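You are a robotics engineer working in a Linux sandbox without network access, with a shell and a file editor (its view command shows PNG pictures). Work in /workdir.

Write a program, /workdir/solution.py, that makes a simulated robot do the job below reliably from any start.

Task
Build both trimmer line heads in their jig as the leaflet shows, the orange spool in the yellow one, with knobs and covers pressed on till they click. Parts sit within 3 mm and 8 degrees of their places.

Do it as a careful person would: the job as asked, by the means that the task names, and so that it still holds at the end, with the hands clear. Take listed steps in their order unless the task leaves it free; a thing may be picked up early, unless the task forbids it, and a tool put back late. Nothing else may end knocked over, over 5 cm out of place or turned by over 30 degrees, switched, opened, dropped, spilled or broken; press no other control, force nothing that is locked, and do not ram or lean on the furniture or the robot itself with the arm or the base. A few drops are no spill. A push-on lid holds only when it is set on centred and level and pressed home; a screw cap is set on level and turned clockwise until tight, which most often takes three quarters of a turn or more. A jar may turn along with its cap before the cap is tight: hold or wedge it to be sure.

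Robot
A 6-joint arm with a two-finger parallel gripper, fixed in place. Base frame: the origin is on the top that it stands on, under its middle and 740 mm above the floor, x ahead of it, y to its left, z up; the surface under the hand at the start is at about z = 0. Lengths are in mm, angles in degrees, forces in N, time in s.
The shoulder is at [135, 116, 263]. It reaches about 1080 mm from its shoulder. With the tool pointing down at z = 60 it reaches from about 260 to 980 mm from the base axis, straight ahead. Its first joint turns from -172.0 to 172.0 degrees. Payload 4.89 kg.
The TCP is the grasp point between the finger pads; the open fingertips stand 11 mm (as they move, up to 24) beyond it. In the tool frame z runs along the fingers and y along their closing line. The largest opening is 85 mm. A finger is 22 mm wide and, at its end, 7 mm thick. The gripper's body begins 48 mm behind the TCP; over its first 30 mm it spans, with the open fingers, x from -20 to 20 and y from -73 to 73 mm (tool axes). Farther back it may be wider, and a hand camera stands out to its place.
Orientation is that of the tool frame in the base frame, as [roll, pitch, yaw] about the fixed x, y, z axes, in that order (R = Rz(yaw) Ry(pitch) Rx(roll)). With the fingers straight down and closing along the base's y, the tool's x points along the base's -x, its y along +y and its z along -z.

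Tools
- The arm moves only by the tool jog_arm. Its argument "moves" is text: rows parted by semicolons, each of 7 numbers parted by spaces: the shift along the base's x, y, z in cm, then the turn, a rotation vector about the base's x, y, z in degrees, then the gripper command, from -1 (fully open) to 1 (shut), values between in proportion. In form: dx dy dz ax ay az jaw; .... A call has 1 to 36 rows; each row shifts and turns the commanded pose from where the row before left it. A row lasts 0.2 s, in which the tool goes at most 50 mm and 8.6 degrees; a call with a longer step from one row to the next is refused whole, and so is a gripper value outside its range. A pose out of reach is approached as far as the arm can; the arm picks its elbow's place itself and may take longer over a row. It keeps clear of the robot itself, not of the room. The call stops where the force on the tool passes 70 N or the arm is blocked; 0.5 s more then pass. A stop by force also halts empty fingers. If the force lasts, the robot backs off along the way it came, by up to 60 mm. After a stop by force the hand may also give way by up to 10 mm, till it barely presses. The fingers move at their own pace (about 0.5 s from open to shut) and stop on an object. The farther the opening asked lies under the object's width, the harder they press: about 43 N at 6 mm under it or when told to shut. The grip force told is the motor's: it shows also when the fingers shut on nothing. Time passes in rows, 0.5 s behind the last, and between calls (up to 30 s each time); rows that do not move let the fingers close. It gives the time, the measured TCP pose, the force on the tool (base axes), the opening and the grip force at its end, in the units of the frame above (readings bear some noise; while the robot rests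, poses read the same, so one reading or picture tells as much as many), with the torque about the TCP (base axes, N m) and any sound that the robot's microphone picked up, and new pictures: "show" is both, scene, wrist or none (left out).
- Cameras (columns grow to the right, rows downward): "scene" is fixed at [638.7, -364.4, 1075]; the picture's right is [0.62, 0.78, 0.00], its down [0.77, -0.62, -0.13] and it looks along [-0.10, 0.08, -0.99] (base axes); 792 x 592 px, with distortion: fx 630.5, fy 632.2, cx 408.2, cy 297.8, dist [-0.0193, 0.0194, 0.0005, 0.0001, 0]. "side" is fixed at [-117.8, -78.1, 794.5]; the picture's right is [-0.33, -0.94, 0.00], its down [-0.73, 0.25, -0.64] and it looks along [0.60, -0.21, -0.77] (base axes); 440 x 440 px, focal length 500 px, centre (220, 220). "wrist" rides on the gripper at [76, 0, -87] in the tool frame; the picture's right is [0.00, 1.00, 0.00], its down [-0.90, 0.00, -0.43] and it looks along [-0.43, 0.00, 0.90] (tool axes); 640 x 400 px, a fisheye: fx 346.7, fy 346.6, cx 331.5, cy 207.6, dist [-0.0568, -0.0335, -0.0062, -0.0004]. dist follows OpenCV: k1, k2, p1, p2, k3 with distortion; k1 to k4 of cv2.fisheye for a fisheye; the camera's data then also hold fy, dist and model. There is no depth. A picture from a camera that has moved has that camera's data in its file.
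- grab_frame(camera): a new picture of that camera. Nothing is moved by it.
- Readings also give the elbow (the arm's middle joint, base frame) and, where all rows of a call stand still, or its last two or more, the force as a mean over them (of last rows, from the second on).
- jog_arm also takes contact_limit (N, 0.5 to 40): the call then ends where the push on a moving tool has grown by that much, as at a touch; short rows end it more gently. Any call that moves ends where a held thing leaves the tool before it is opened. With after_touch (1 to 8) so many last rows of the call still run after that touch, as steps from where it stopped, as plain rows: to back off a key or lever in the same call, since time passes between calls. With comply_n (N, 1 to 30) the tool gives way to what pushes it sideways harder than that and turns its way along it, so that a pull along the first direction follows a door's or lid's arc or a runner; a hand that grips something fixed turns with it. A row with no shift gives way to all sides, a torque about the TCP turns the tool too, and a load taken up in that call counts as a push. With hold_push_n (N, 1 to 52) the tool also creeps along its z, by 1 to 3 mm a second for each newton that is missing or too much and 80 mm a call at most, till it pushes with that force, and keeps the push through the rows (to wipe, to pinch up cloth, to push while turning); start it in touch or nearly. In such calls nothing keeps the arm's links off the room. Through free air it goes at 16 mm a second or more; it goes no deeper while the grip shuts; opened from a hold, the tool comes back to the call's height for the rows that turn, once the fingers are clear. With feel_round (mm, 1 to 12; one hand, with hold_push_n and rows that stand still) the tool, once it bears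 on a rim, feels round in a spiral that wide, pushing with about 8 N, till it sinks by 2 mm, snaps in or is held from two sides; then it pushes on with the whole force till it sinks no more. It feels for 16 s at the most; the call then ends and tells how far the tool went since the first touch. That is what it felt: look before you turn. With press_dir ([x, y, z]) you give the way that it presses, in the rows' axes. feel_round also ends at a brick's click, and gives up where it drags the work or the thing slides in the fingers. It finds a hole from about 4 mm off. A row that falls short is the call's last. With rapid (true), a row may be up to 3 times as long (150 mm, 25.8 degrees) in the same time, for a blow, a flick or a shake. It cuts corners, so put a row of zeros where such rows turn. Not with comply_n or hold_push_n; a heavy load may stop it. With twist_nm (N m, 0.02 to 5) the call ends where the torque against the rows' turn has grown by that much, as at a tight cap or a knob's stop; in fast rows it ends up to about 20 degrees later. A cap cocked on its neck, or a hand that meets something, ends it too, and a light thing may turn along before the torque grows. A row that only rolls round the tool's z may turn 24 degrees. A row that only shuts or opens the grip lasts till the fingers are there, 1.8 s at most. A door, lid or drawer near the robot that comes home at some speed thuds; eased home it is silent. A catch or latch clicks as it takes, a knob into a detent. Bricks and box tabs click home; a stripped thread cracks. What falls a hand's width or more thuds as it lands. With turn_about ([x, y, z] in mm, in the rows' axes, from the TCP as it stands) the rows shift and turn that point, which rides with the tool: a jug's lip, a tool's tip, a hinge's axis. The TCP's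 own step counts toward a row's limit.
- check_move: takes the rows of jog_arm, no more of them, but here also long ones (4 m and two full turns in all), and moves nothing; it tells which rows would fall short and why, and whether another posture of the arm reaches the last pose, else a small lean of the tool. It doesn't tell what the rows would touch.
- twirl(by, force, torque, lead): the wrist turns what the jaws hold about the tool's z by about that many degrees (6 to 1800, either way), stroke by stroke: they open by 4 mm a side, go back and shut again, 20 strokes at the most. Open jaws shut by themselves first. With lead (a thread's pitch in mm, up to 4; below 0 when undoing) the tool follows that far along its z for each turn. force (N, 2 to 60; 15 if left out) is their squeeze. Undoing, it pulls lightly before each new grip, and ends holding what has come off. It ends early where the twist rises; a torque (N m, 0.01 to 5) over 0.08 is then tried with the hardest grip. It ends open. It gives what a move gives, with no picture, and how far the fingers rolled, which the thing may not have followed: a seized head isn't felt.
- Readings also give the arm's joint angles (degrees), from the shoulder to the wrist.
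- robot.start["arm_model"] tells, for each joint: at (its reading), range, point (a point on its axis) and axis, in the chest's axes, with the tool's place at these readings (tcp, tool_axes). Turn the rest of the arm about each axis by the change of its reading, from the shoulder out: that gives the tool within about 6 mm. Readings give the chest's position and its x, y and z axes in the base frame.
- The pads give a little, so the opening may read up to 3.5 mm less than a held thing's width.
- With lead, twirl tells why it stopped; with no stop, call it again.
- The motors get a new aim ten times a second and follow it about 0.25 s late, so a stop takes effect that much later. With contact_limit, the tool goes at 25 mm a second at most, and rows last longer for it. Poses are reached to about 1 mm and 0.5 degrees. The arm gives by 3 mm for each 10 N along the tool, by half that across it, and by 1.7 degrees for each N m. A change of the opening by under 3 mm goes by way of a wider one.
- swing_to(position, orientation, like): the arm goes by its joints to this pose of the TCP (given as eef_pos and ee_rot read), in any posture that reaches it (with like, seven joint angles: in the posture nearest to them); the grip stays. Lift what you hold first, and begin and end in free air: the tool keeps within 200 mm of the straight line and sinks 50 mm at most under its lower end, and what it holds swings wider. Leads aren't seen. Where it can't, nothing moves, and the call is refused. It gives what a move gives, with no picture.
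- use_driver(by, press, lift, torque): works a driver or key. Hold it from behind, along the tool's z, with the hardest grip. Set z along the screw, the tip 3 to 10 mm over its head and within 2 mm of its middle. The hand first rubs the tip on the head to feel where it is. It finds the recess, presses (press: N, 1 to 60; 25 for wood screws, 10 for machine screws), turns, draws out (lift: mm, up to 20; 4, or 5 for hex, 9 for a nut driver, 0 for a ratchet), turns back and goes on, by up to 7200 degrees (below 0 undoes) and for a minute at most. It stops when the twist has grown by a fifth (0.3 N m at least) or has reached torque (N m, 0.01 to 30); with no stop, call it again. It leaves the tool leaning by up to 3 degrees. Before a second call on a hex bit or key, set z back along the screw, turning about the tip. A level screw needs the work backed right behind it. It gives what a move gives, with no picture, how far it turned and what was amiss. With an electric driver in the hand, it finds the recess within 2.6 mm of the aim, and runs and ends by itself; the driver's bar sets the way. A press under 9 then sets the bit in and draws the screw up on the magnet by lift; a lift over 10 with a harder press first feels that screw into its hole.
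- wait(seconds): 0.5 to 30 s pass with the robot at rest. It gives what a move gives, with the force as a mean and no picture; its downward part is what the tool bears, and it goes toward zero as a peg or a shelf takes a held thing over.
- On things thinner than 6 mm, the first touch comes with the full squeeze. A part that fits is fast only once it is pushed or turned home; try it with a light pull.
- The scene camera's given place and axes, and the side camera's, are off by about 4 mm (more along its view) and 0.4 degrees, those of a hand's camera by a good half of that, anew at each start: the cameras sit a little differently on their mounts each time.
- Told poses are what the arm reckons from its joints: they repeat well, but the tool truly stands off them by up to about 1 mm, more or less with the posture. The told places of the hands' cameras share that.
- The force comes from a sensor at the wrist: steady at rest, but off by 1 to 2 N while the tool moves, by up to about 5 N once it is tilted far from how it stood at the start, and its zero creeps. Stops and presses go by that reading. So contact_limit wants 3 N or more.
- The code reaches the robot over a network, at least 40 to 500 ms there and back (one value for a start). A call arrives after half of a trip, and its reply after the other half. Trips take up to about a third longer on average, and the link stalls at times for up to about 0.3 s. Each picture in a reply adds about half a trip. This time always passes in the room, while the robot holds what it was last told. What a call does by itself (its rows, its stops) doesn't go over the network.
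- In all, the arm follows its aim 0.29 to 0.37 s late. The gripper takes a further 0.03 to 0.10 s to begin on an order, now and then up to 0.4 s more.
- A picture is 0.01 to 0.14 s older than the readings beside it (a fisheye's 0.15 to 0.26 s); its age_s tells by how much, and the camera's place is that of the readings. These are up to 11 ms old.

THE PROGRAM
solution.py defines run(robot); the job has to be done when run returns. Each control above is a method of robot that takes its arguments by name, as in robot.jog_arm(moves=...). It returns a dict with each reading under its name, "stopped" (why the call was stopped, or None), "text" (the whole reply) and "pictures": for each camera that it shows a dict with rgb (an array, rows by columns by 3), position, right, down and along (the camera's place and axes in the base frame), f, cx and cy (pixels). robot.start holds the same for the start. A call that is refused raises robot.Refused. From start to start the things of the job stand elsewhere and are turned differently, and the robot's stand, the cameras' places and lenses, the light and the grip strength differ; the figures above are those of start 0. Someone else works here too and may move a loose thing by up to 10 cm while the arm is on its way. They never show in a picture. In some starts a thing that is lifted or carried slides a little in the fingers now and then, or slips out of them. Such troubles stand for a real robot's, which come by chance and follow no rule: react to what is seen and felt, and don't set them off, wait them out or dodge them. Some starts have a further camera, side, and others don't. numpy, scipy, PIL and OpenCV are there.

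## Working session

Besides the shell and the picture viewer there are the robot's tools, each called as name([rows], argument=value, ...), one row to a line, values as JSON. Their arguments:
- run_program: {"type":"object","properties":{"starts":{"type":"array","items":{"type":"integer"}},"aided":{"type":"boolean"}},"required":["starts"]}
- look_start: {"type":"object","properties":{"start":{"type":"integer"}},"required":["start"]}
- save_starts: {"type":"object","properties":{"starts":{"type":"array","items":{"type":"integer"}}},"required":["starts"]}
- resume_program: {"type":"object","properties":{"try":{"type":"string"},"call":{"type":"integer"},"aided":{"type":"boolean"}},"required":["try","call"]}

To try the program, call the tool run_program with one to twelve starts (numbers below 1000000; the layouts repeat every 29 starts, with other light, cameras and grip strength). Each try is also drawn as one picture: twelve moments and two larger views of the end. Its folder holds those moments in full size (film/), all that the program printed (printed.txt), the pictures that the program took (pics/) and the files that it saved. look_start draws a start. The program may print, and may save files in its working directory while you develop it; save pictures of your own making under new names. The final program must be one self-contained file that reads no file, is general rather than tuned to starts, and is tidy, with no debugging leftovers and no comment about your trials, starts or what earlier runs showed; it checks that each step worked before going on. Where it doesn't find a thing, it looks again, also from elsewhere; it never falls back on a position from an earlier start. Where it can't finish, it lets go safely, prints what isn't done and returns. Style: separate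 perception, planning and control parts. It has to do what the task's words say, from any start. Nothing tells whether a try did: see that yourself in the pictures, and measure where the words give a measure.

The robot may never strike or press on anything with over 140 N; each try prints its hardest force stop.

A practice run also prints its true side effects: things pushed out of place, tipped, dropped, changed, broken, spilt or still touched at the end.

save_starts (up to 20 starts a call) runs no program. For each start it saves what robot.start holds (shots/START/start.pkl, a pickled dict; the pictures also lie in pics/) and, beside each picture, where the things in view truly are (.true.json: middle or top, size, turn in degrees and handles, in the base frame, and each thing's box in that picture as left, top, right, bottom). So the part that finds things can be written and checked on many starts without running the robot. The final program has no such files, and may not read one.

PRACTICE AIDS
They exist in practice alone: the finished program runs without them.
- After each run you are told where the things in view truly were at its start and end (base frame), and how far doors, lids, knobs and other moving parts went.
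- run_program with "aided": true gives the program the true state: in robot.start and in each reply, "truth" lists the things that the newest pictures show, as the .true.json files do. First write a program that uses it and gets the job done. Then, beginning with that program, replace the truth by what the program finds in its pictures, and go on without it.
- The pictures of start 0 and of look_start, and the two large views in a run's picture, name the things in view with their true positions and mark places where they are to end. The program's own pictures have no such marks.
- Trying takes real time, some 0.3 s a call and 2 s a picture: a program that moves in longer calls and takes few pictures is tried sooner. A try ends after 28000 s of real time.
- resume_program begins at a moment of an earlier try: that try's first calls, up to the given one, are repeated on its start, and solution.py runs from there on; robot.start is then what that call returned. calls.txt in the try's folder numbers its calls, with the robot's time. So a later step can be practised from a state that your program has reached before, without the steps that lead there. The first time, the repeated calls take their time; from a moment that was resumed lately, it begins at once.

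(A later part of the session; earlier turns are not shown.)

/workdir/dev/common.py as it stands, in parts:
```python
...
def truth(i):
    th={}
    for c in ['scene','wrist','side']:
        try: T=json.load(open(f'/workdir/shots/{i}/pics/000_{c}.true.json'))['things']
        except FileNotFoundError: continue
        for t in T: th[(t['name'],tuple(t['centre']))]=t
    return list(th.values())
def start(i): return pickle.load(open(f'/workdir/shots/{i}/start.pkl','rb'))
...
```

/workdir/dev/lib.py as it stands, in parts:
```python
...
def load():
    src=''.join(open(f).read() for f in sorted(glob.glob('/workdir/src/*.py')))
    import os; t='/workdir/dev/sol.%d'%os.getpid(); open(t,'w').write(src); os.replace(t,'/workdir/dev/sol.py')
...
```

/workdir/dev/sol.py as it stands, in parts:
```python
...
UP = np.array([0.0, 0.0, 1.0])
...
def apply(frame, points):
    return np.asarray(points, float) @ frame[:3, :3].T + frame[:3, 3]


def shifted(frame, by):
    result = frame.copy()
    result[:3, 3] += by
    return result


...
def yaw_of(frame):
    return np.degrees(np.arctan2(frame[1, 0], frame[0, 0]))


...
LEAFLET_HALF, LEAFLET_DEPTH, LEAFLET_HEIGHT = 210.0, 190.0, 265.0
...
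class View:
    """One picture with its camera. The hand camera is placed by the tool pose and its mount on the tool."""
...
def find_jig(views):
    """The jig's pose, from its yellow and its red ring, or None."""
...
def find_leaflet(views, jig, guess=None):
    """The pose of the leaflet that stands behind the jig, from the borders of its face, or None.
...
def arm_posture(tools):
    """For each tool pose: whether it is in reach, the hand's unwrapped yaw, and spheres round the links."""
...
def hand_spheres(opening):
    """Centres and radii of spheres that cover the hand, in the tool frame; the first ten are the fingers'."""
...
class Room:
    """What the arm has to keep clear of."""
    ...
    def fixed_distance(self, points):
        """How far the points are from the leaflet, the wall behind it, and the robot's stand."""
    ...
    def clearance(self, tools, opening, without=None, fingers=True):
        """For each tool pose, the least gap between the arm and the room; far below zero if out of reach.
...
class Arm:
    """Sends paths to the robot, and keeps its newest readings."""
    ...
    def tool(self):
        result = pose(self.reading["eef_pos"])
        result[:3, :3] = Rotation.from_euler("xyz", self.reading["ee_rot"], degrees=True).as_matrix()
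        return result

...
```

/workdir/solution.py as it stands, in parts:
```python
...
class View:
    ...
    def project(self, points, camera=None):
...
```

View /workdir/runs/028_start145/film.png

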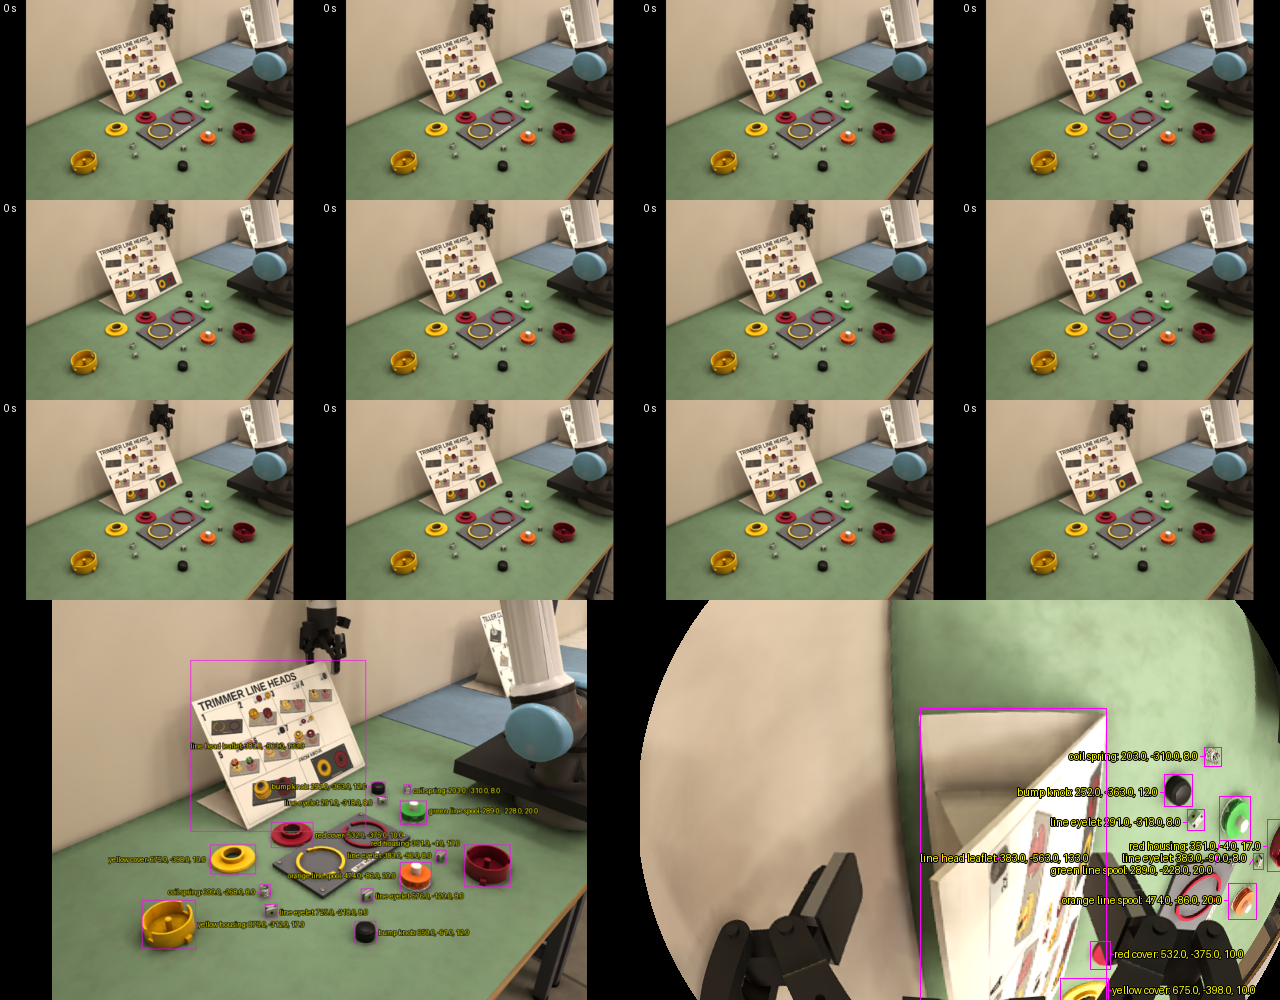

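```bash
cd /workdir/dev; cat sol.py; cat > t35.py <<'E'
import pickle, sys, numpy as np
from sol import *
s=pickle.load(open('/workdir/shots/145/start.pkl','rb'))
print({k:v for k,v in s.items() if k not in('pictures','text','arm_model')})
class R: start=s
arm=Arm(R)
views=[View(p, arm.tool if n=='wrist' else None, arm.opening) for n,p in s['pictures'].items()]
jig=find_jig(views); lf=find_leaflet(views,jig)
print(jig[:3,3],yaw_of(jig),lf[:3,3],yaw_of(lf), apply(lf,(0,LEAFLET_DEPTH,0)))
room=Room(jig,lf)
print('start clr',room.clearance([arm.tool],85), arm_posture(arm.tool[None])[:2])
c,r=hand_spheres(85)
print((room.fixed_distance(apply(arm.tool,c))-r).round())
for dz in (0,20,50,100):
  print(dz,[room.clearance([shifted(arm.tool,jig[:3,1]*d+dz*UP)],85).round(1).item() for d in range(0,300,30)])
E
python3 t35.py; ls ../shots | tr '\n' ' '
```

```text
"""Builds two trimmer line heads in their jig, in the order of the leaflet.

The file has five parts: geometry, perception (pictures to poses), planning (poses to
clear grasps and paths), control (paths to robot calls) and the job itself.
Lengths are in mm, angles in degrees, forces in N; a pose is a 4 x 4 matrix.
"""
import contextlib
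import copy
import functools
import itertools
import re
from dataclasses import dataclass, field

import cv2
import numpy as np
from scipy.spatial.transform import Rotation


class Trouble(Exception):
    """A try did not work out; the text tells what was seen or felt."""


class Impasse(Exception):
    """The job cannot go on."""


# ======================================================================================
# Geometry
# ======================================================================================

UP = np.array([0.0, 0.0, 1.0])


def pose(xyz=(0, 0, 0), turn=(0, 0, 0)):
    """The pose with that origin and that rotation vector."""
    result = np.eye(4)
    result[:3, :3] = Rotation.from_rotvec(np.asarray(turn, float), degrees=True).as_matrix()
    result[:3, 3] = xyz
    return result


def upright(x, y, z=0.0, yaw=0.0):
    return pose((x, y, z), (0, 0, yaw))


def inverse(frame):
    result = np.eye(4)
    result[:3, :3] = frame[:3, :3].T
    result[:3, 3] = -frame[:3, 3] @ frame[:3, :3]
    return result


def apply(frame, points):
    return np.asarray(points, float) @ frame[:3, :3].T + frame[:3, 3]


def shifted(frame, by):
    result = frame.copy()
    result[:3, 3] += by
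    return result


def turn_between(first, second):
    """The rotation vector, in base axes, that turns the first pose into the second."""
    return Rotation.from_matrix(second[:3, :3] @ first[:3, :3].T).as_rotvec(degrees=True)


def yaw_of(frame):
    return np.degrees(np.arctan2(frame[1, 0], frame[0, 0]))


def tilt_of(frame):
    return np.degrees(np.arccos(np.clip(frame[2, 2], -1, 1)))


def wrap(angle, period=360.0):
    return (angle + period / 2) % period - period / 2


def heading(angle):
    return np.array([np.cos(np.radians(angle)), np.sin(np.radians(angle)), 0.0])


def length(vectors):
    return np.linalg.norm(vectors, axis=-1)


def unit(vectors):
    return vectors / (length(vectors)[..., None] + 1e-12)


def apart(first, second):
    """The level distance between two poses."""
    return length(first[:2, 3] - second[:2, 3])


def hand_pose(xyz, yaw, lean=0.0):
    """The tool pointing down with its camera towards yaw; lean tips it about its closing line."""
    return pose(xyz, (0, 0, yaw)) @ pose(turn=(180, 0, 0)) @ pose(turn=(0, lean, 0))


def fingertip(opening):
    """How far the fingertips stand beyond the TCP: they swing forward as they close."""
    return np.sqrt(57.0 ** 2 - (opening / 2 - 5.5) ** 2) - 32.6


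# ---- The parts: each has its origin under the middle of its foot. ----------------------

def arc(radius, z, count, middle=0.0, half=180.0, x=0.0):
    """Points along a level arc, each with its tangent."""
    angles = np.radians(middle + half * ((np.arange(count) + 0.5) / count * 2 - 1))
    cos, sin, zero = np.cos(angles), np.sin(angles), np.zeros(count)
    return np.stack([x + radius * cos, radius * sin, z + zero, -sin, cos, zero], axis=1)


def segment(start, end, count):
    """Points along a straight edge, kept off its corners, each with its tangent."""
    start, end = np.array(start, float), np.array(end, float)
    along = ((np.arange(count) + 1.0) / (count + 1))[:, None]
    return np.hstack([start + along * (end - start), np.tile(unit(end - start), (count, 1))])


def circles(spacing, *rounds):
    """Points along level circles, each circle given as its radius and height."""
    return np.vstack([arc(radius, z, int(2 * np.pi * radius / spacing)) for radius, z in rounds])


def mirrored(edges):
    """The edges of one quadrant, mirrored into all four."""
    return np.vstack([np.vstack(edges) * [u, v, 1, u, v, 1] for u in (1, -1) for v in (1, -1)])


def spots(*edges):
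    return np.vstack(edges)[:, :3]


def in_tube(points, inner, outer, low, high, x=0.0):
    """Which points lie inside a tube; its skin is left out, so that it hides no edge of its own."""
    radius, z = np.hypot(points[..., 0] - x, points[..., 1]), points[..., 2]
    return (radius >= inner + (0.3 if inner else 0)) & (radius < outer - 0.3) & (z > low + 0.1) & (z < high - 0.3)


@dataclass(eq=False)
class Shape:
    """What a thing looks like: edges, outlines of upright cylinders, and tinted surface spots."""
    edges: np.ndarray
    solid: callable
    barrels: list = field(default_factory=list)     # radius, lower end, upper end
    tints: tuple = ("thing", "thing")
    inside: np.ndarray = None                       # spots that show the first tint
    outside: np.ndarray = None                      # spots that do not show the second

    def edges_from(self, eye):
        edges = [self.edges]
        for radius, low, high in self.barrels:
            swing = np.degrees(np.arccos(min(1.0, radius / (length(eye[:2]) + 1e-9))))
            for side in (swing, -swing):
                foot = radius * heading(np.degrees(np.arctan2(eye[1], eye[0])) + side)
                edges.append(segment(foot + low * UP, foot + high * UP, int((high - low) / 2.5)))
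        return np.vstack(edges)


RING_X = 67.9                       # the yellow ring's middle in the jig; the red one is opposite
PLATE_HALF, PLATE_TOP, RING_TOP = np.array([132.0, 71.0]), 10.3, 16.8
SLOT_X, SLOT_HALF, SILL, RIM, POST, CUP_FLOOR = 39.15, 6.9, 12.8, 34.0, 27.8, 4.1


def ring_solid(points):
    return in_tube(points, 42.4, 49.0, 0, RING_TOP) & (abs(points[..., 0]) > 6.9)


def jig_solid(points):
    plate = (abs(points[..., :2]) < PLATE_HALF).all(axis=-1) & (points[..., 2] < PLATE_TOP - 0.6)
    return plate | ring_solid(points - [RING_X, 0, 0]) | ring_solid(points + [RING_X, 0, 0])


def housing_solid(points):
    wall = in_tube(points, 38.2, 42.0, 0, RIM) & ((abs(points[..., 1]) > SLOT_HALF + 0.3) | (points[..., 2] < SILL - 0.3))
    return wall | in_tube(points, 0, 6.0, 0, POST) | in_tube(points, 0, 42.0, 0, CUP_FLOOR)


def eyelet_solid(points):
    x, y = abs(points[..., 0]), abs(points[..., 1])
    return (x < 5.2) & (abs(points[..., 2] - 8) < 7.5) & ((y < 6.0) | ((x > 3.3) & (y < 9.4)))


RING = Shape(
    edges=mirrored([arc(42.4, RING_TOP, 14, 39, 39), arc(49.0, RING_TOP, 14, 39, 39),
                    segment((6.65, 42.2, RING_TOP), (6.65, 48.3, RING_TOP), 4)]),
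    solid=ring_solid)
JIG = Shape(
    edges=np.vstack([RING.edges + [x, 0, 0, 0, 0, 0] for x in (RING_X, -RING_X)]),
    solid=jig_solid)
HOUSING = Shape(
    edges=np.vstack([arc(6.05, POST, 12), mirrored([
        arc(38.2, RIM, 14, 52, 38), arc(42.0, RIM, 14, 52, 38), arc(42.0, 0, 6, 38, 38),
        arc(38.2, SILL, 2, 4, 4), arc(42.0, SILL, 2, 4, 4),
        segment((37.6, SLOT_HALF, RIM), (41.4, SLOT_HALF, RIM), 3),
        segment((37.6, SLOT_HALF, SILL), (37.6, SLOT_HALF, RIM), 4),
        segment((41.4, SLOT_HALF, SILL), (41.4, SLOT_HALF, RIM), 4),
        segment((5.8, 42.5, 11.4), (5.8, 48.9, 11.4), 2), segment((0, 48.9, 11.4), (5.8, 48.9, 11.4), 2)])]),
    solid=housing_solid, tints=("plastic", "thing"),
    inside=spots(arc(40, RIM, 8, 90, 70), arc(40, RIM, 8, -90, 70), arc(22, CUP_FLOOR, 8), arc(3, POST, 8)),
    outside=spots(arc(55, 0, 24)))
EYELET = Shape(
    edges=mirrored([segment((5.45, -0.7, 15.8), (5.45, 9.7, 15.8), 6), segment((3.0, 6.3, 15.8), (3.0, 9.7, 15.8), 2),
                    segment((3.0, 9.7, 15.8), (5.45, 9.7, 15.8), 2), segment((-0.7, 6.3, 15.8), (3.0, 6.3, 15.8), 3)]),
    solid=eyelet_solid, tints=("metal", "metal"),
    inside=spots(mirrored([segment((4.2, -1, 15.8), (4.2, 10.5, 15.8), 5), segment((1, -1, 15.8), (1, 6.5, 15.8), 4)])),
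    outside=spots(mirrored([segment((7.3, -1, 15.8), (7.3, 11, 15.8), 5), segment((-1, 8.4, 15.8), (2, 8.4, 15.8), 3),
                            segment((0, 12, 15.8), (7, 12, 15.8), 2)])))
SPRING = Shape(
    edges=np.vstack([arc(9.2, 15.4, 36), arc(7.3, 15.4, 24), arc(9.2, 1.0, 16)]),
    solid=lambda points: in_tube(points, 7.3, 9.2, 0, 15.4),
    inside=spots(arc(8.2, 15.4, 24), arc(9.0, 7, 12)), outside=spots(arc(12.5, 15.4, 16), arc(12.5, 0, 16)))
SPOOL = Shape(
    edges=np.vstack([arc(29.5, 21.0, 56), arc(29.4, 0, 32), arc(10.0, 38.0, 24), arc(10.0, 21.0, 12)]),
    solid=lambda points: in_tube(points, 0, 29.5, 0, 21.0) | in_tube(points, 0, 10.0, 0, 38.0),
    barrels=[(10.0, 21.0, 38.0)], inside=spots(arc(21, 21, 14), arc(5, 39, 12)), outside=spots(arc(38, 0, 24)))
KNOB = Shape(
    edges=np.vstack([arc(16.4, 19.2, 40), arc(16.4, 0, 40)]),
    solid=lambda points: in_tube(points, 0, 16.4, 0, 19.2) | in_tube(points, 0, 13.5, 0, 24.0),
    barrels=[(16.4, 0, 19.2)], inside=spots(arc(5, 24, 6), arc(11, 24, 14)), outside=spots(arc(23, 0, 24)))
COVER = Shape(
    edges=np.vstack([arc(44.8, 6.3, 56), arc(44.8, 0, 32), arc(24.0, 17.7, 28), arc(18.3, 17.7, 28), arc(18.3, 5.4, 20)]),
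    solid=lambda points: in_tube(points, 18.3, 44.8, 5.4, 6.6) | in_tube(points, 18.3, 24.0, 5.4, 17.7)
    | in_tube(points, 42, 44.8, 0, 6.3), tints=("plastic", "thing"),
    inside=spots(arc(35, 6.3, 16), arc(21, 17.7, 8)), outside=spots(arc(53, 0, 24), arc(7, 0, 12)))


# The same parts with all their edges, for when they may lie in any way.
WHOLE_HOUSING = Shape(circles(3.0, (38.2, RIM), (42.0, RIM), (42.0, 0), (6.0, POST), (6.0, CUP_FLOOR), (38.2, CUP_FLOOR)),
                      HOUSING.solid, [(42.0, 0, RIM), (6.0, CUP_FLOOR, POST)])
WHOLE_EYELET = Shape(
    np.vstack([EYELET.edges, EYELET.edges - [0, 0, 15.1, 0, 0, 0],
               mirrored([segment((x, y, -1), (x, y, 17.5), 10) for x, y in ((5.45, 9.7), (3.0, 9.7), (3.0, 6.3))]),
               *(circles(1.5, (3.6, x), (1.9, x))[:, [2, 1, 0, 5, 4, 3]] + [0, 0, 8.25, 0, 0, 0] for x in (5.5, -5.5))]),
    EYELET.solid)
WHOLE_SPRING = Shape(circles(1.6, (7.3, 0.5), (7.3, 15.4), *((9.2, z) for z in np.linspace(0.5, 15.4, 6))),
                     SPRING.solid, [(9.2, 0, 16.0)])
WHOLE_SPOOL = Shape(circles(3.0, (29.5, 21.0), (29.5, 0), (10.0, 39.0), (10.0, 21.0), (10.0, 0)),
                    SPOOL.solid, [(10.0, 21.0, 39.0), (29.0, 0, 21.0)],
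                    tints=("paper", "paper"), inside=spots(arc(20, -0.2, 12), arc(5, 39, 6)), outside=spots(arc(22, 21, 12)))
WHOLE_KNOB = Shape(circles(2.0, (16.4, 19.2), (16.4, 0), (10.3, 0), (12.0, 24.0)), KNOB.solid, [(16.4, 0, 19.2)])
WHOLE_COVER = Shape(circles(3.0, (44.8, 6.3), (44.8, 0), (24.0, 17.7), (24.0, 6.6), (18.3, 17.7), (18.3, 5.4)),
                    COVER.solid, [(24.0, 6.6, 17.7)])


@dataclass(eq=False)
class Kind:
    """A kind of part: its looks, its size, and where it is gripped."""
    name: str
    shape: Shape
    whole: Shape
    radius: float
    height: float
    grip_width: float
    grip_height: float      # of the fingertips over its foot
    handles: list           # the stretches of it that can be pinched: radius, lower end, upper end
    least_score: float
    keyed: bool = False     # its turn about the upright matters
    reversible: bool = False    # it is the same upside down


KINDS = {kind.name: kind for kind in (
    Kind("housing", HOUSING, WHOLE_HOUSING, 49.0, 34.0, 12.0, 12.0, [(6.0, 13.0, POST)], 0.6, keyed=True),
    Kind("eyelet", EYELET, WHOLE_EYELET, 11.4, 16.5, 11.0, 4.0, [(11.4, 0.5, 16.0)], 0.55, keyed=True, reversible=True),
    Kind("spring", SPRING, WHOLE_SPRING, 9.5, 16.0, 18.4, 3.5, [(9.3, 0.0, 16.0)], 0.47, reversible=True),
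    Kind("spool", SPOOL, WHOLE_SPOOL, 29.5, 40.0, 20.0, 23.5, [(10.0, 24.0, 40.0), (29.5, 0.0, 21.0)], 0.48),
    Kind("knob", KNOB, WHOLE_KNOB, 17.5, 24.0, 33.0, 6.0, [(16.5, 0.0, 17.0)], 0.6),
    Kind("cover", COVER, WHOLE_COVER, 45.5, 19.0, 47.0, 8.5, [(23.7, 9.0, 17.7)], 0.57))}


@dataclass(eq=False)
class Part:
    kind: Kind
    colour: str             # empty for the kinds whose parts are all alike
    pose: np.ndarray
    score: float = 0.0      # how much it looked like its kind
    grain: float = 0.0      # the size of a pixel where it was seen
    setbacks: int = 0       # how often the hand failed to take it
    astray: bool = False    # it does not stand upright on the table

    def __str__(self):
        return f"{self.colour} {self.kind.name}".strip()

    @property
    def middle(self):
        return apply(self.pose, self.kind.height / 2 * UP)

    @property
    def hull(self):
        return apply(self.pose, self.kind.whole.edges[:, :3])

    @property
    def radius(self):
        return length((self.hull - self.middle)[:, :2]).max() if self.astray else self.kind.radius

    @property
    def tilt(self):
        return abs(wrap(tilt_of(self.pose), 180)) if self.kind.reversible else tilt_of(self.pose)

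    @property
    def top(self):
        return self.hull[:, 2].max() + 1.0


# The leaflet leans back from its lower edge, which is its frame's x axis; y points behind it.
LEAFLET_HALF, LEAFLET_DEPTH, LEAFLET_HEIGHT = 210.0, 190.0, 265.0
# The plate that the robot stands on, as its two corners, and the camera post on that plate.
PLINTH = np.array([[-117.0, -218.0, 68.0], [153.0, 125.0, 101.0]])
CAMERA_POST = np.array([-85.0, -170.0])


# ======================================================================================
# Perception
# ======================================================================================

TABLE_COLOUR = np.array([112.0, 140.0, 104.0], np.float32)   # every picture is balanced to this


def ramp(values, low, high):
    return np.clip((values - low) / (high - low), 0, 1)


def ray_hits_box(origin, ends, low, high):
    """Which of the lines from the origin to the ends pass through the box."""
    along = ends - origin
    along = np.where(abs(along) < 1e-9, 1e-9, along)
    first, second = (np.asarray(low) - origin) / along, (np.asarray(high) - origin) / along
    enter, leave = np.minimum(first, second).max(axis=-1), np.maximum(first, second).min(axis=-1)
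    return (enter < leave) & (enter < 1) & (leave > 0)


def told_camera(picture):
    camera = pose(picture["position"])
    camera[:3, :3] = Rotation.from_matrix(np.stack([picture[axis] for axis in ("right", "down", "along")], axis=1)).as_matrix()
    return camera


class View:
    """One picture with its camera. The hand camera is placed by the tool pose and its mount on the tool."""

    def __init__(self, picture, tool=None, opening=0.0, mount=None):
        self.tool, self.opening = tool, opening
        self.camera = told_camera(picture) if mount is None else tool @ mount
        self.focal = np.array([picture["f"], picture.get("fy", picture["f"])])
        self.centre = np.array([picture["cx"], picture["cy"]])
        self.fisheye = picture.get("model") == "fisheye"
        self.dist = np.asarray(picture.get("dist", np.zeros(5)), float)
        self._read_colours(np.ascontiguousarray(picture["rgb"], np.uint8))

    def _read_colours(self, rgb):
        hsv = cv2.cvtColor(rgb, cv2.COLOR_RGB2HSV)
< truncated lines 355-1608 >
... round(grasp.opening, 1), round(grasp.most - 3, 1)))  #dev
                    return grasp
                note('   unreachable', grasp.direct, grasp.tool[:3, 3], round(yaw_of(grasp.tool)))  #dev
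                unreachable.append(grasp.tool)
        part.setbacks += 1
        self.failed.clear()
        if part.astray:
            self.room.loose.remove(part)
            self.scout.miss(part.kind, part.middle)
        raise Trouble(f"the {part} is out of the hand's reach")

    def approach(self, part):
        """Brings the fingers over the part; one that stands is measured on the way. Returns it and its grasp."""
        grasp = self.choose_grasp(part)
        if part.astray:
            self.arm.go(self.room, grasp.hover(part), grasp.opening)
            return part, grasp
        part, above = self.scout.confirm(part, grasp)
        grasp = self.choose_grasp(part)
        near = self.scout.look_from(grasp.hover(part), grasp.opening)
        note('near', scan(near, part.kind.shape, [part.pose], 2.0)[1], truth_near(self.arm, part.pose))  #dev
        if near.shows(part.hull).mean() > 0.45 and scan(near, part.kind.shape, [part.pose], 2.0)[1] < 0.4:
            self.failed.append(grasp.tool)
            self.scout.forget(part, near)
            raise Trouble(f"the {part} has moved")
        measured = fit([above, near], part.kind.shape, part.pose, ON_TABLE_TWO_VIEWS, widths=(4, 3, 2, 1.5, 1.5))
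        grasp.tool, part.pose = measured @ inverse(part.pose) @ grasp.tool, measured
        note('two', part.pose[:3, 3], yaw_of(part.pose))  #dev
        return part, grasp

    def take(self, part):
        """Grips the part and lifts it."""
        arm = self.arm
        part, grasp = self.approach(part)
        arm.settle(grasp.hover(part), 0.6)
        blocked = arm.sink(arm.tool[2, 3] - grasp.tool[2, 3], 5)
        if not blocked:
            arm.set_opening(0)
        self.room.loose.remove(part)
        if blocked or not grasp.least < arm.opening < grasp.most:
            arm.set_opening(grasp.opening)
            arm.rise(40)
            self.failed.append(grasp.tool)
            self.scout.miss(part.kind, part.middle)
            raise Trouble(f"the fingers did not get hold of the {part}")
        self.grasp, arm.load_width = grasp, arm.opening
        arm.load = Part(part.kind, part.colour, inverse(arm.tool) @ part.pose)
        if grasp.direct:
            self.measure_load()
        arm.rise(12)

    def measure_load(self):
        """Finds how a part that was taken from straight above sits between the fingers."""
        load = self.arm.load
        load.pose[1, 3] = 0.0
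        view = self.arm.look()
        self.first_sight, _ = held_pose(view, load)
        note('held', load.pose[:3, 3], '->', self.first_sight[:3, 3], yaw_of(self.first_sight))  #dev
        if load.kind.name in ("eyelet", "spring"):      # little of them shows between the fingers
            load.pose[0, 3] += np.clip(self.first_sight[0, 3] - load.pose[0, 3], -0.6, 0.6) / 2
        else:
            load.pose = self.first_sight
        if load.kind.name == "eyelet":                  # the pads square it up
            load.pose = load.pose @ pose(turn=(0, 0, wrap(yaw_of(load.pose), 90)))
        self.report_load(view)  #dev

    def report_load(self, view):  #dev
        load = self.arm.load; frame = view.tool @ load.pose  #dev
        note('load', load, yaw_of(load.pose), 'expected at', apply(frame, (0, 0, load.kind.height / 2)), truth_near(self.arm, frame, 8, load.kind.name))  #dev
  #dev
    def has_slid(self, view):
        """Whether the held part no longer sits in the hand as it did when it was gripped."""
        self.report_load(view)  #dev
        found, score = held_pose(view, self.arm.load)
        slide, turn = length(found[:3, 3] - self.first_sight[:3, 3]), length(turn_between(self.first_sight, found))
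        note('flat', found[:3, 3] - self.first_sight[:3, 3], turn, score)  #dev
        return slide > 1.0 or turn > 1.0 or score < 0.3

    def set_down(self):
        """Puts the held part on a free place of the table, upright if the grasp allows it."""
        arm, room, load = self.arm, self.room, self.arm.load
        tools = plan_set_down(room, load, self.grasp.release_lean, arm.tool, arm.opening, table_test(arm.overview()))
        tool = next((tool for tool in tools if arm.can_go(room, shifted(tool, 15 * UP), arm.opening, tool)), None)
        if tool is None:
            raise Trouble(f"there is no free place for the {load}")
        arm.go(room, shifted(tool, 15 * UP))
        arm.sink(min(27, lowest_point(arm.tool, arm.opening) - 1.2), 4)
        place, yaw = apply(arm.tool, load.middle), yaw_of(arm.tool @ load.pose)
        arm.let_go()
        arm.rise(load.kind.height)
        note('SETDOWN', place, truth_near(arm, pose(place), 40, load.kind.name))  #dev
        if self.grasp.rights_it:
            room.loose.append(Part(load.kind, load.colour, upright(*place[:2], yaw=yaw), 1.0, 0.5))
        else:
            self.scout.miss(load.kind, place)

    # ---- Putting a part in

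    def seat_pose(self, step):
        return self.heads[step.head] @ upright(step.x, 0, step.seat)

    def tool_over(self, step, height, near):
        """The tool pose, turned about like near, that holds the part upright over its seat at that height."""
        seat, load = shifted(self.seat_pose(step), (height - step.seat) * UP), self.arm.load
        turn = yaw_of(near @ load.pose) - yaw_of(seat)
        turn -= wrap(turn, 180) if step.kind.keyed else 0
        return seat @ pose(turn=(0, 0, turn)) @ inverse(load.pose)

    def check_seat(self, step, view):
        """Measures where the ring or the housing is that the held part goes into."""
        blockers = [(step.kind.shape, view.tool @ self.arm.load.pose)]
        blockers += [(part.kind.shape, part.pose) for part in self.room.placed if part.kind.name != "housing"]
        head = self.heads[step.head]
        shape, frame = (RING, shifted(head, -PLATE_TOP * UP)) if step.kind.name == "housing" else (HOUSING, head)
        found = fit([view], shape, frame, (0.4, 0.4, 0.01, 0.01, 0.01, 0.5), blockers=blockers)
        note('target', found[:3, 3] - frame[:3, 3], yaw_of(inverse(frame) @ found), likeness(view, shape, found, blockers=blockers, tinted=False)[0])  #dev
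        if likeness(view, shape, found, blockers=blockers, tinted=False)[0] > 0.3:
            self.heads[step.head] = found @ inverse(frame) @ head

    def is_home(self, step, pushed):
        """Whether the held part has got home: by the click, by the depth, and by sight where that may deceive."""
        arm, seat, shape = self.arm, self.seat_pose(step), step.kind.shape
        frame = arm.tool @ arm.load.pose
        note('INSERT', step, 'short', frame[2, 3] - seat[2, 3], 'off', frame[:2, 3] - seat[:2, 3], arm.sounds, truth_near(arm, seat, 8, step.kind.name))  #dev
        if step.clicks:
            return "snap" in arm.sounds
        if step.kind.name == "housing":             # it may wedge askew
            frame = fit([arm.look()], shape, frame, ANY_WAY, widths=(6, 4, 3, 2, 1.5, 1.5))
            note('   seen', frame[2, 3] - seat[2, 3], tilt_of(frame))  #dev
            return frame[2, 3] - seat[2, 3] < 0.6 and tilt_of(frame) < 1.0
        if pushed:                                  # it may have slid up in the fingers
            frame = fit([arm.look()], shape, frame, (0.03, 0.03, 4, 0.01, 0.01, 0.01), widths=(6, 4, 3, 2, 1.5))
            note('   seen', frame[2, 3] - seat[2, 3])  #dev
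        return frame[2, 3] - seat[2, 3] < 1.2

    def lower(self, step, feel):
        """Lowers the held part into its seat, by feel if need be. Returns whether it got home."""
        def height():
            return (arm.tool @ arm.load.pose)[2, 3] - self.heads[step.head][2, 3]

        arm = self.arm
        arm.sounds.clear()
        arm.sink(height() - step.seat + 2, 7)
        for pushes in range(3):
            if self.is_home(step, pushes > 0):
                return True
            if step.clicks and pushes != 1:
                arm.push(11)
            elif feel and pushes == 0 and height() > step.mouth - 2.5:
                arm.push(9, feel_round=2.5)
            else:
                arm.jiggle(7)
        return self.is_home(step, True)

    def put_in(self, step, wary):
        """Carries the held part to its seat, lets go of it there and returns its pose.

        If wary, a part that has slid in the fingers is not put in.
        """
        arm, room, kind = self.arm, self.room, step.kind
        seat = self.seat_pose(step)
        yaws = np.array([0, 180]) + (yaw_of(arm.tool) - yaw_of(arm.tool @ arm.load.pose)) * kind.keyed
        tools = np.array([self.tool_over(step, step.mouth + 10, hand_pose(seat[:3, 3], yaw_of(seat) + yaw)) for yaw in yaws])
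        arm.go(room, tools[np.argmin(travel_cost(arm.tool, tools) + 100 * ~arm_posture(tools)[0])])
        for attempt in range(3):
            view = arm.look()
            if self.has_slid(view) and wary:
                raise Trouble(f"the {arm.load} does not sit in the fingers as it did")
            self.check_seat(step, view)
            arm.settle(self.tool_over(step, step.mouth + 3, arm.tool), step.play, arm.load.pose[:3, 3])
            if self.lower(step, feel=attempt > 0):
                break
            arm.travel(straight(arm.tool, self.tool_over(step, step.mouth + 8, arm.tool), 8))
        else:
            self.scout.hunt = ["jig", "table"]
            raise Trouble("it does not go into its seat")
        seat = self.seat_pose(step)
        turn = wrap(yaw_of(arm.tool @ arm.load.pose) - yaw_of(seat), 180) * kind.keyed
        arm.let_go()
        arm.rise(kind.height - kind.grip_height + 6)
        view, blockers = arm.look(), [(other.kind.shape, other.pose) for other in room.placed]
        found = fit([view], kind.shape, seat @ pose(turn=(0, 0, turn)), blockers=blockers)
        note('PLACED', step, (inverse(seat) @ found)[:3, 3], yaw_of(inverse(seat) @ found), likeness(view, kind.shape, found, blockers=blockers, tinted=False), arm.sounds, truth_near(arm, seat, 8, kind.name))  #dev
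        if not step.clicks and (apart(found, seat) > 2.5 or likeness(view, kind.shape, found, blockers=blockers, tinted=False)[0] < 0.33):
            self.scout.miss(kind, seat[:3, 3])
            raise Trouble("it is not to be seen in its seat")
        return found

    def has_fallen_home(self, step, part):
        """Whether a part that was lost lies in its seat just as if it had been put there."""
        miss = part.middle - apply(self.seat_pose(step), step.kind.height / 2 * UP)
        height, tilt = (0.8, 1.2) if step.kind.name == "housing" else (2.0, 6.0)
        return not step.clicks and length(miss[:2]) < 2.0 and miss[2] < height and part.tilt < tilt

    # ---- A whole step

    def try_step(self, step, wary):
        """One try at getting a part into its seat. Returns its pose there, or None if it first has to be set down."""
        if self.arm.load:
            self.set_down()
        if self.scout.overlook is None:
            self.scout.look_at_jig()
            note('overlook', [round(likeness(self.scout.overlook, p.kind.shape, p.pose, blockers=[(o.kind.shape, o.pose) for o in self.room.placed if o is not p], tinted=False)[0].item(), 2) for p in self.room.placed])  #dev
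        part = self.scout.locate(step.kind, step.colour, self.seat_pose(step))
        if self.has_fallen_home(step, part):
            note('HOME already')  #dev
            self.room.loose.remove(part)
            return self.seat_pose(step)
        self.take(part)
        return self.put_in(step, wary) if self.grasp.direct else None

    def recover(self, step):
        """After a try that failed: takes the hand clear of anything that it has met or lost."""
        arm = self.arm
        lost = arm.has_lost_load
        if lost:
            self.scout.miss(step.kind, *np.linspace(self.grasp.tool[:3, 3], arm.tool[:3, 3], 4))
            arm.let_go()
        if lost or arm.reading["stopped"]:
            with contextlib.suppress(Trouble):
                arm.rise(40)

    def carry_out(self, step):
        self.failed.clear()
        for attempt in range(24):
            note('=====', step)  #dev
            try:
                frame = self.try_step(step, wary=attempt % 3 != 2)
            except Trouble as trouble:
                note('TROUBLE', trouble)  #dev
                print(f"Trying again with the {step}: {trouble}.")
                self.recover(step)
                continue
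            if frame is not None:
                self.room.placed.append(Part(step.kind, step.colour, frame))
                self.heads[step.head] = frame if step.kind.name == "housing" else self.heads[step.head]
                self.scout.overlook, self.scout.strays = None, []
                return
        raise Impasse(f"the {step} took too many tries")

    def withdraw(self):
        """Puts down what is still held, and takes the hand clear."""
        arm = self.arm
        with contextlib.suppress(Trouble):
            if arm.load:
                self.set_down()
        with contextlib.suppress(Trouble):
            if arm.load:                    # there was no free place, so it stays where it is
                arm.sink(lowest_point(arm.tool, arm.opening) - 1.2, 4)
                arm.let_go()
        with contextlib.suppress(Trouble):
            self.scout.look_at_jig()


def run(robot):
    steps, builder = leaflet_steps(), None
    try:
        builder = Builder(Arm(robot))
        while steps:
            builder.carry_out(steps[0])
            steps.pop(0)
    except (Trouble, Impasse) as trouble:
        print(f"Stopped: {trouble}.")
    if builder:
        builder.withdraw()
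    print(f"Not done: {'; '.join(map(str, steps))}." if steps else "Both heads are built.")
{'stopped': None, 'clock': 0.0, 'eef_pos': [190.3, -614.3, 253.7], 'ee_rot': [179.9, 0.1, -179.9], 'force': [0.0, 0.0, 0.0], 'ft_torque': [0.0, 0.0, 0.0], 'opening': 85.2, 'grasp_force': 0.0, 'joint angles': [-90.4, 21.7, 0.0, 92.7, 114.2, 89.9, -90.5], 'elbow': [66.0, -157.1, 658.1], 'chest position': [-0.1, -0.0, 263.0], 'chest axes': [[1.0, 0.0004, 0.0], [-0.0004, 1.0, 0.0], [0.0, 0.0, 1.0]]}
[ 5.00809038e+02 -2.40560226e+02 -2.30878351e-06] 0.12790172557599613 [ 3.75293018e+02 -4.57507624e+02 -2.85998868e-04] -177.87209827441043 [ 3.82347786e+02 -6.47376605e+02 -1.28761683e-03]
start clr [-41.10124556] (array([ True]), array([180.10017452]))
[ 48.  48.  52.  64.  64. -28. -27. -28. -39. -41.  -5. -13. -13. -15.
 -29.   1.   7.   6.]
0 [-41.1, -11.1, 18.9, 44.6, 62.7, 63.9, 62.5, 62.1, 58.7, 55.2]
20 [-41.1, -11.1, 18.9, 48.9, 62.5, 63.2, 62.9, 62.1, 58.4, 55.0]
50 [-41.1, -11.1, 18.9, 48.9, 62.6, 62.7, 63.8, 62.2, 58.2, 54.7]
100 [-41.1, -11.1, 18.9, 48.9, 63.4, 62.4, 63.4, 62.5, 58.0, 54.4]
0 1 10 11 12 13 14 145 15 16 17 18 19 2 20 21 22 23 24 25 26 27 28 29 3 30 31 32 33 34 35 36 37 38 39 4 5 6 7 8 9 
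```

```bash
cd /workdir/dev; head -c 600 common.py; echo; cat > t35.py <<'E'
import pickle, sys, numpy as np, glob
exec(open('/workdir/solution.py').read())
for f in sorted(glob.glob('/workdir/shots/*/start.pkl'),key=lambda f:int(f.split('/')[-2])):
    s=pickle.load(open(f,'rb'))
    print(f.split('/')[-2], s['eef_pos'], s['ee_rot'], s['joint angles'][0], s['opening'])
E
python3 t35.py
```

```text
import json, pickle, glob, numpy as np, cv2
def truth(i):
    th={}
    for c in ['scene','wrist','side']:
        try: T=json.load(open(f'/workdir/shots/{i}/pics/000_{c}.true.json'))['things']
        except FileNotFoundError: continue
        for t in T: th[(t['name'],tuple(t['centre']))]=t
    return list(th.values())
def start(i): return pickle.load(open(f'/workdir/shots/{i}/start.pkl','rb'))
def loadpic(path):
    d=json.load(open(path.replace('.png','.json')))
    d={k:(np.array(v,float) if isinstance(v,list) else v) for k,v in d.items()}
    d['rgb']=cv2.imread(path)[:,:,::-1].copy()
  
0 [502.1, -124.6, 292.8] [180.0, 0.0, -179.9] -32.8 85.1
1 [515.6, -180.3, 327.2] [180.0, 0.0, 180.0] -37.5 85.2
2 [592.7, 42.8, 239.9] [180.0, 0.0, 180.0] -9.9 85.3
3 [617.7, -129.6, 325.4] [180.0, 0.0, -180.0] -26.6 85.0
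4 [388.6, -298.8, 239.4] [-180.0, 0.0, 180.0] -59.9 85.3
5 [503.1, -364.7, 335.8] [180.0, 0.0, 180.0] -53.0 85.2
6 [551.0, -274.8, 321.9] [-179.9, 0.0, -179.8] -43.0 85.0
7 [24.8, -559.9, 347.5] [-180.0, 0.0, 180.0] -107.4 85.2
8 [621.7, -104.8, 322.3] [180.0, 0.0, -180.0] -24.1 85.3
9 [-93.5, -770.3, 302.4] [180.0, 0.0, 180.0] -111.1 85.1
10 [524.7, -262.9, 246.4] [-180.0, 0.0, 180.0] -44.1 85.3
11 [291.7, -502.5, 301.8] [180.0, 0.0, 180.0] -79.2 85.2
12 [-40.5, -535.5, 338.5] [-179.9, 0.0, -180.0] -114.9 85.1
13 [535.6, -147.5, 339.2] [-180.0, 0.0, 180.0] -32.8 85.2
14 [438.0, -345.7, 294.8] [-179.9, 0.1, -179.8] -57.6 85.2
15 [456.6, -145.6, 329.2] [180.0, 0.0, -179.9] -38.7 85.1
16 [252.9, -413.7, 275.4] [180.0, 0.0, 180.0] -82.1 85.2
17 [512.2, -260.5, 312.5] [180.0, 0.0, -180.0] -44.8 85.0
18 [38.7, -615.2, 260.9] [180.0, 0.0, 179.9] -104.6 85.3
19 [513.5, -325.1, 242.5] [180.0, 0.0, -179.9] -49.6 85.1
20 [138.7, -497.8, 304.5] [180.0, 0.0, 180.0] -96.5 85.2
21 [172.8, -477.3, 247.2] [180.0, 0.0, -180.0] -92.6 85.2
22 [469.5, -280.8, 289.1] [-180.0, 0.0, -180.0] -50.1 85.1
23 [421.7, 121.5, 257.7] [180.0, 0.0, 180.0] -2.0 85.1
24 [377.0, -426.6, 321.1] [-179.9, 0.0, -179.9] -68.0 85.0
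25 [501.0, -268.3, 277.2] [179.9, 0.0, -180.0] -46.4 85.3
26 [372.9, -316.2, 269.7] [-180.0, 0.0, -180.0] -62.9 85.2
27 [266.7, -407.2, 322.3] [179.9, -0.1, -179.9] -80.1 85.1
28 [624.4, -1.1, 281.8] [-180.0, 0.1, 180.0] -13.8 85.0
29 [247.1, -378.6, 265.5] [180.0, 0.0, -180.0] -82.2 85.1
30 [149.5, -522.8, 340.0] [-180.0, 0.0, 180.0] -95.0 85.2
31 [590.0, 71.9, 264.9] [179.8, -0.1, -179.8] -6.9 85.2
32 [442.6, -386.8, 297.5] [-180.0, 0.0, -179.9] -59.6 85.3
33 [-228.1, -741.7, 218.8] [-179.9, -0.2, 179.9] -120.9 85.3
34 [282.4, -557.9, 344.2] [-180.0, 0.0, -179.9] -81.2 85.1
35 [421.9, -275.6, 345.0] [-180.0, 0.0, 180.0] -54.4 85.1
36 [117.4, -536.6, 328.3] [-180.0, 0.0, 180.0] -98.3 85.3
37 [234.5, -378.5, 260.6] [-180.0, 0.0, 179.9] -84.0 85.1
38 [145.6, -516.0, 308.1] [-180.0, 0.0, 179.9] -95.4 85.1
39 [413.3, -192.6, 315.2] [-179.9, -0.1, -179.9] -48.0 85.3
145 [190.3, -614.3, 253.7] [179.9, 0.1, -179.9] -90.4 85.2
```

```bash
cd /workdir/dev; cat > t35.py <<'E'
import pickle, sys, numpy as np, glob, json
from common import truth, start
exec(open('/workdir/solution.py').read())
s=start(145)
print([t for t in truth(145) if 'leaf' in t['name']])
class R: pass
R.start=s
arm=Arm(R)
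views=[View(p, arm.tool if n=='wrist' else None, arm.opening) for n,p in s['pictures'].items()]
jig=find_jig(views); lf=find_leaflet(views,jig)
ims=[]
for v,(n,p) in zip(views,s['pictures'].items()):
    im=p['rgb'][:,:,::-1].copy()
    c=np.array([(-210,0,0),(210,0,0),(210,190,265),(-210,190,265),(-210,0,0)],float)
    pts=np.vstack([np.linspace(a,b,40) for a,b in zip(c,c[1:])])
    for u,w in v.project(apply(lf,pts)): cv2.circle(im,(int(u),int(w)),1,(255,0,0),-1)
    ims.append(cv2.resize(im,None,fx=500/im.shape[0],fy=500/im.shape[0]))
cv2.imwrite('/workdir/v/a.png',np.hstack(ims))
E
python3 t35.py
```

```text
[{'name': 'line head leaflet', 'centre': [383.0, -563.0, 133.0], 'size': [420.0, 193.0, 265.0], 'yaw': -178.0, 'tilt': 0, 'foot_top_z': [0.0, 265.0], 'box': [81, 58, 243, 245]}]
```

View /workdir/v/a.png

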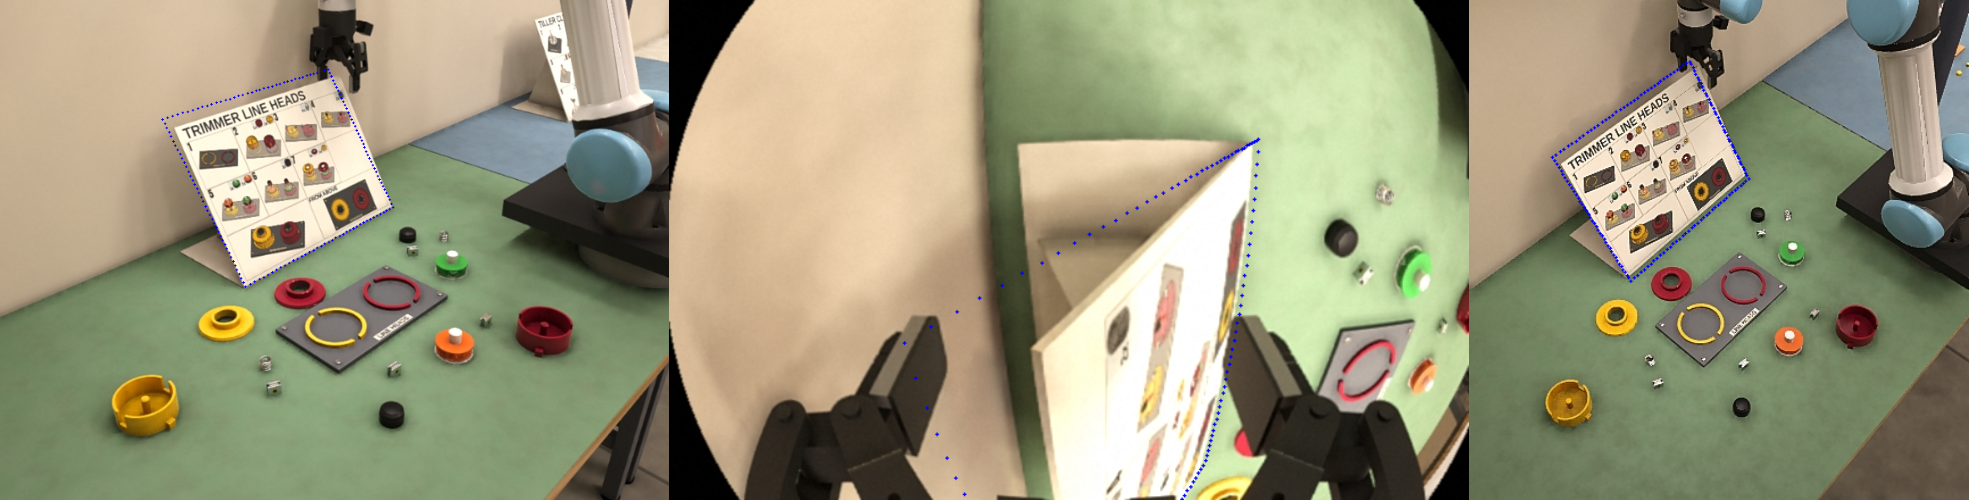

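```bash
cd /workdir/runs; cat 028_start141/printed.txt; ls 028_start141/film; ls 028_start141/pics | grep png | wc -l; awk '{printf "%s:%s:%s ", $1,$2,substr($4,1,3)}' 028_start141/calls.txt | fold -w 220 | sed -n 6,14p; ls 028_start141/pics | grep png | tr '\n' ' ' | cut -c1-1500; cat 028_start141/pics/020_wrist.json
```

```text
Trying again with the eyelet of the red head: the eyelet has slipped out.
Trying again with the orange spool of the yellow head: the orange spool does not sit in the fingers as it did.
Trying again with the knob of the red head: the knob is not where it was seen.
Both heads are built.
00_0s.png
01_29s.png
02_73s.png
03_97s.png
04_140s.png
05_174s.png
06_250s.png
07_313s.png
08_423s.png
09_499s.png
10_631s.png
11_694s.png
124
.2:che 91:155.8:jog 92:156.9:jog 93:157.8:che 94:159.2:jog 95:160.3:jog 96:161.9:jog 97:164.3:jog 98:165.5:jog 99:166.6:jog 100:167.8:jog 101:171.0:jog 102:172.2:jog 103:173.8:jog 104:175.3:jog 105:176.7:jog 106:179.6:jo
g 107:181.1:jog 108:182.3:jog 109:183.3:jog 110:184.5:jog 111:186.2:jog 112:187.2:jog 113:187.6:che 114:190.9:jog 115:191.9:jog 116:192.7:che 117:194.1:jog 118:195.1:jog 119:196.7:jog 120:198.1:jog 121:199.6:jog 122:201.
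8:jog 123:203.0:jog 124:204.0:jog 125:205.4:jog 126:207.5:jog 127:208.9:jog 128:210.5:jog 129:213.1:jog 130:214.1:jog 131:217.3:jog 132:218.3:jog 133:221.2:jog 134:222.2:jog 135:224.2:jog 136:225.3:jog 137:227.5:jog 138:
228.6:jog 139:236.8:che 140:238.6:jog 141:239.6:jog 142:241.2:che 143:243.5:jog 144:245.3:jog 145:247.9:jog 146:249.2:jog 147:250.2:jog 148:251.6:jog 149:254.9:jog 150:255.9:jog 151:257.5:jog 152:260.3:jog 153:261.6:jog 
154:262.8:jog 155:263.8:jog 156:265.0:jog 157:266.6:jog 158:267.7:jog 159:271.3:jog 160:272.3:jog 161:275.4:jog 162:276.5:jog 163:278.5:jog 164:279.5:jog 165:281.8:jog 166:283.0:jog 167:292.9:che 168:295.8:jog 169:296.8:
jog 170:297.6:che 171:299.1:jog 172:300.1:jog 173:302.4:jog 174:303.7:jog 175:304.7:jog 176:305.9:jog 177:310.1:jog 178:311.1:jog 179:312.8:jog 180:314.2:jog 181:315.6:jog 182:317.0:jog 183:318.5:jog 184:319.9:jog 185:32
2.5:jog 186:324.2:jog 187:325.4:jog 188:326.4:jog 189:327.6:jog 190:329.5:jog 191:330.5:jog 192:330.9:che 193:337.6:jog 194:338.8:jog 195:340.0:che 196:342.1:jog 197:343.1:jog 198:344.7:jog 199:346.9:jog 200:348.1:jog 20
1:349.2:jog 202:350.4:jog 203:354.3:jog 204:355.3:jog 205:356.9:jog 206:360.0:jog 207:361.2:jog 208:362.5:jog 209:363.5:jog 210:364.9:jog 211:368.3:jog 212:369.3:jog 213:369.8:che 214:373.6:jog 215:374.6:jog 216:375.3:ch
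e 217:376.7:jog 218:377.8:jog 219:380.4:jog 220:382.1:jog 221:383.1:jog 222:384.2:jog 223:387.7:jog 224:388.8:jog 225:390.3:jog 226:391.8:jog 227:393.2:jog 228:396.3:jog 229:397.5:jog 230:398.7:jog 231:399.8:jog 232:401.
000_scene.png 000_side.png 000_wrist.png 003_wrist.png 006_wrist.png 008_wrist.png 011_wrist.png 013_wrist.png 016_wrist.png 018_wrist.png 021_wrist.png 023_wrist.png 026_wrist.png 029_wrist.png 033_wrist.png 038_wrist.png 042_wrist.png 045_wrist.png 049_wrist.png 053_wrist.png 056_wrist.png 059_wrist.png 063_wrist.png 069_wrist.png 073_wrist.png 077_wrist.png 081_wrist.png 084_wrist.png 088_wrist.png 091_wrist.png 097_wrist.png 101_wrist.png 107_wrist.png 110_wrist.png 114_wrist.png 117_wrist.png 122_wrist.png 125_wrist.png 133_wrist.png 137_wrist.png 140_wrist.png 144_wrist.png 150_wrist.png 157_wrist.png 160_wrist.png 162_wrist.png 164_wrist.png 166_wrist.png 170_wrist.png 173_wrist.png 176_wrist.png 180_wrist.png 185_wrist.png 189_wrist.png 191_wrist.png 193_wrist.png 196_wrist.png 198_wrist.png 202_wrist.png 205_wrist.png 208_wrist.png 211_wrist.png 222_wrist.png 226_wrist.png 229_wrist.png 232_wrist.png 237_wrist.png 240_wrist.png 245_wrist.png 249_wrist.png 252_wrist.png 255_wrist.png 258_wrist.png 262_wrist.png 269_wrist.png 272_wrist.png 277_wrist.png 280_wrist.png 285_scene.png 293_wrist.png 296_wrist.png 300_wrist.png 304_wrist.png 305_scene.png 313_wrist.png 316_wrist.png 319_wrist.png 322_wrist.png 328_wrist.png 331_wrist.png 334_wrist.png 337_wrist.png 342_wrist.png 345_wrist.png 350_wrist.png 353_wrist.png 356_wrist.png 360_wrist.png 366_scene.png 375_wrist.png 378_wrist.png 381_wrist.png 384_wrist.png 392_wrist.png 395_wrist.png 398_wrist.png 401_wrist.png 404cat: 028_start141/pics/020_wrist.json: No such file or directory
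```

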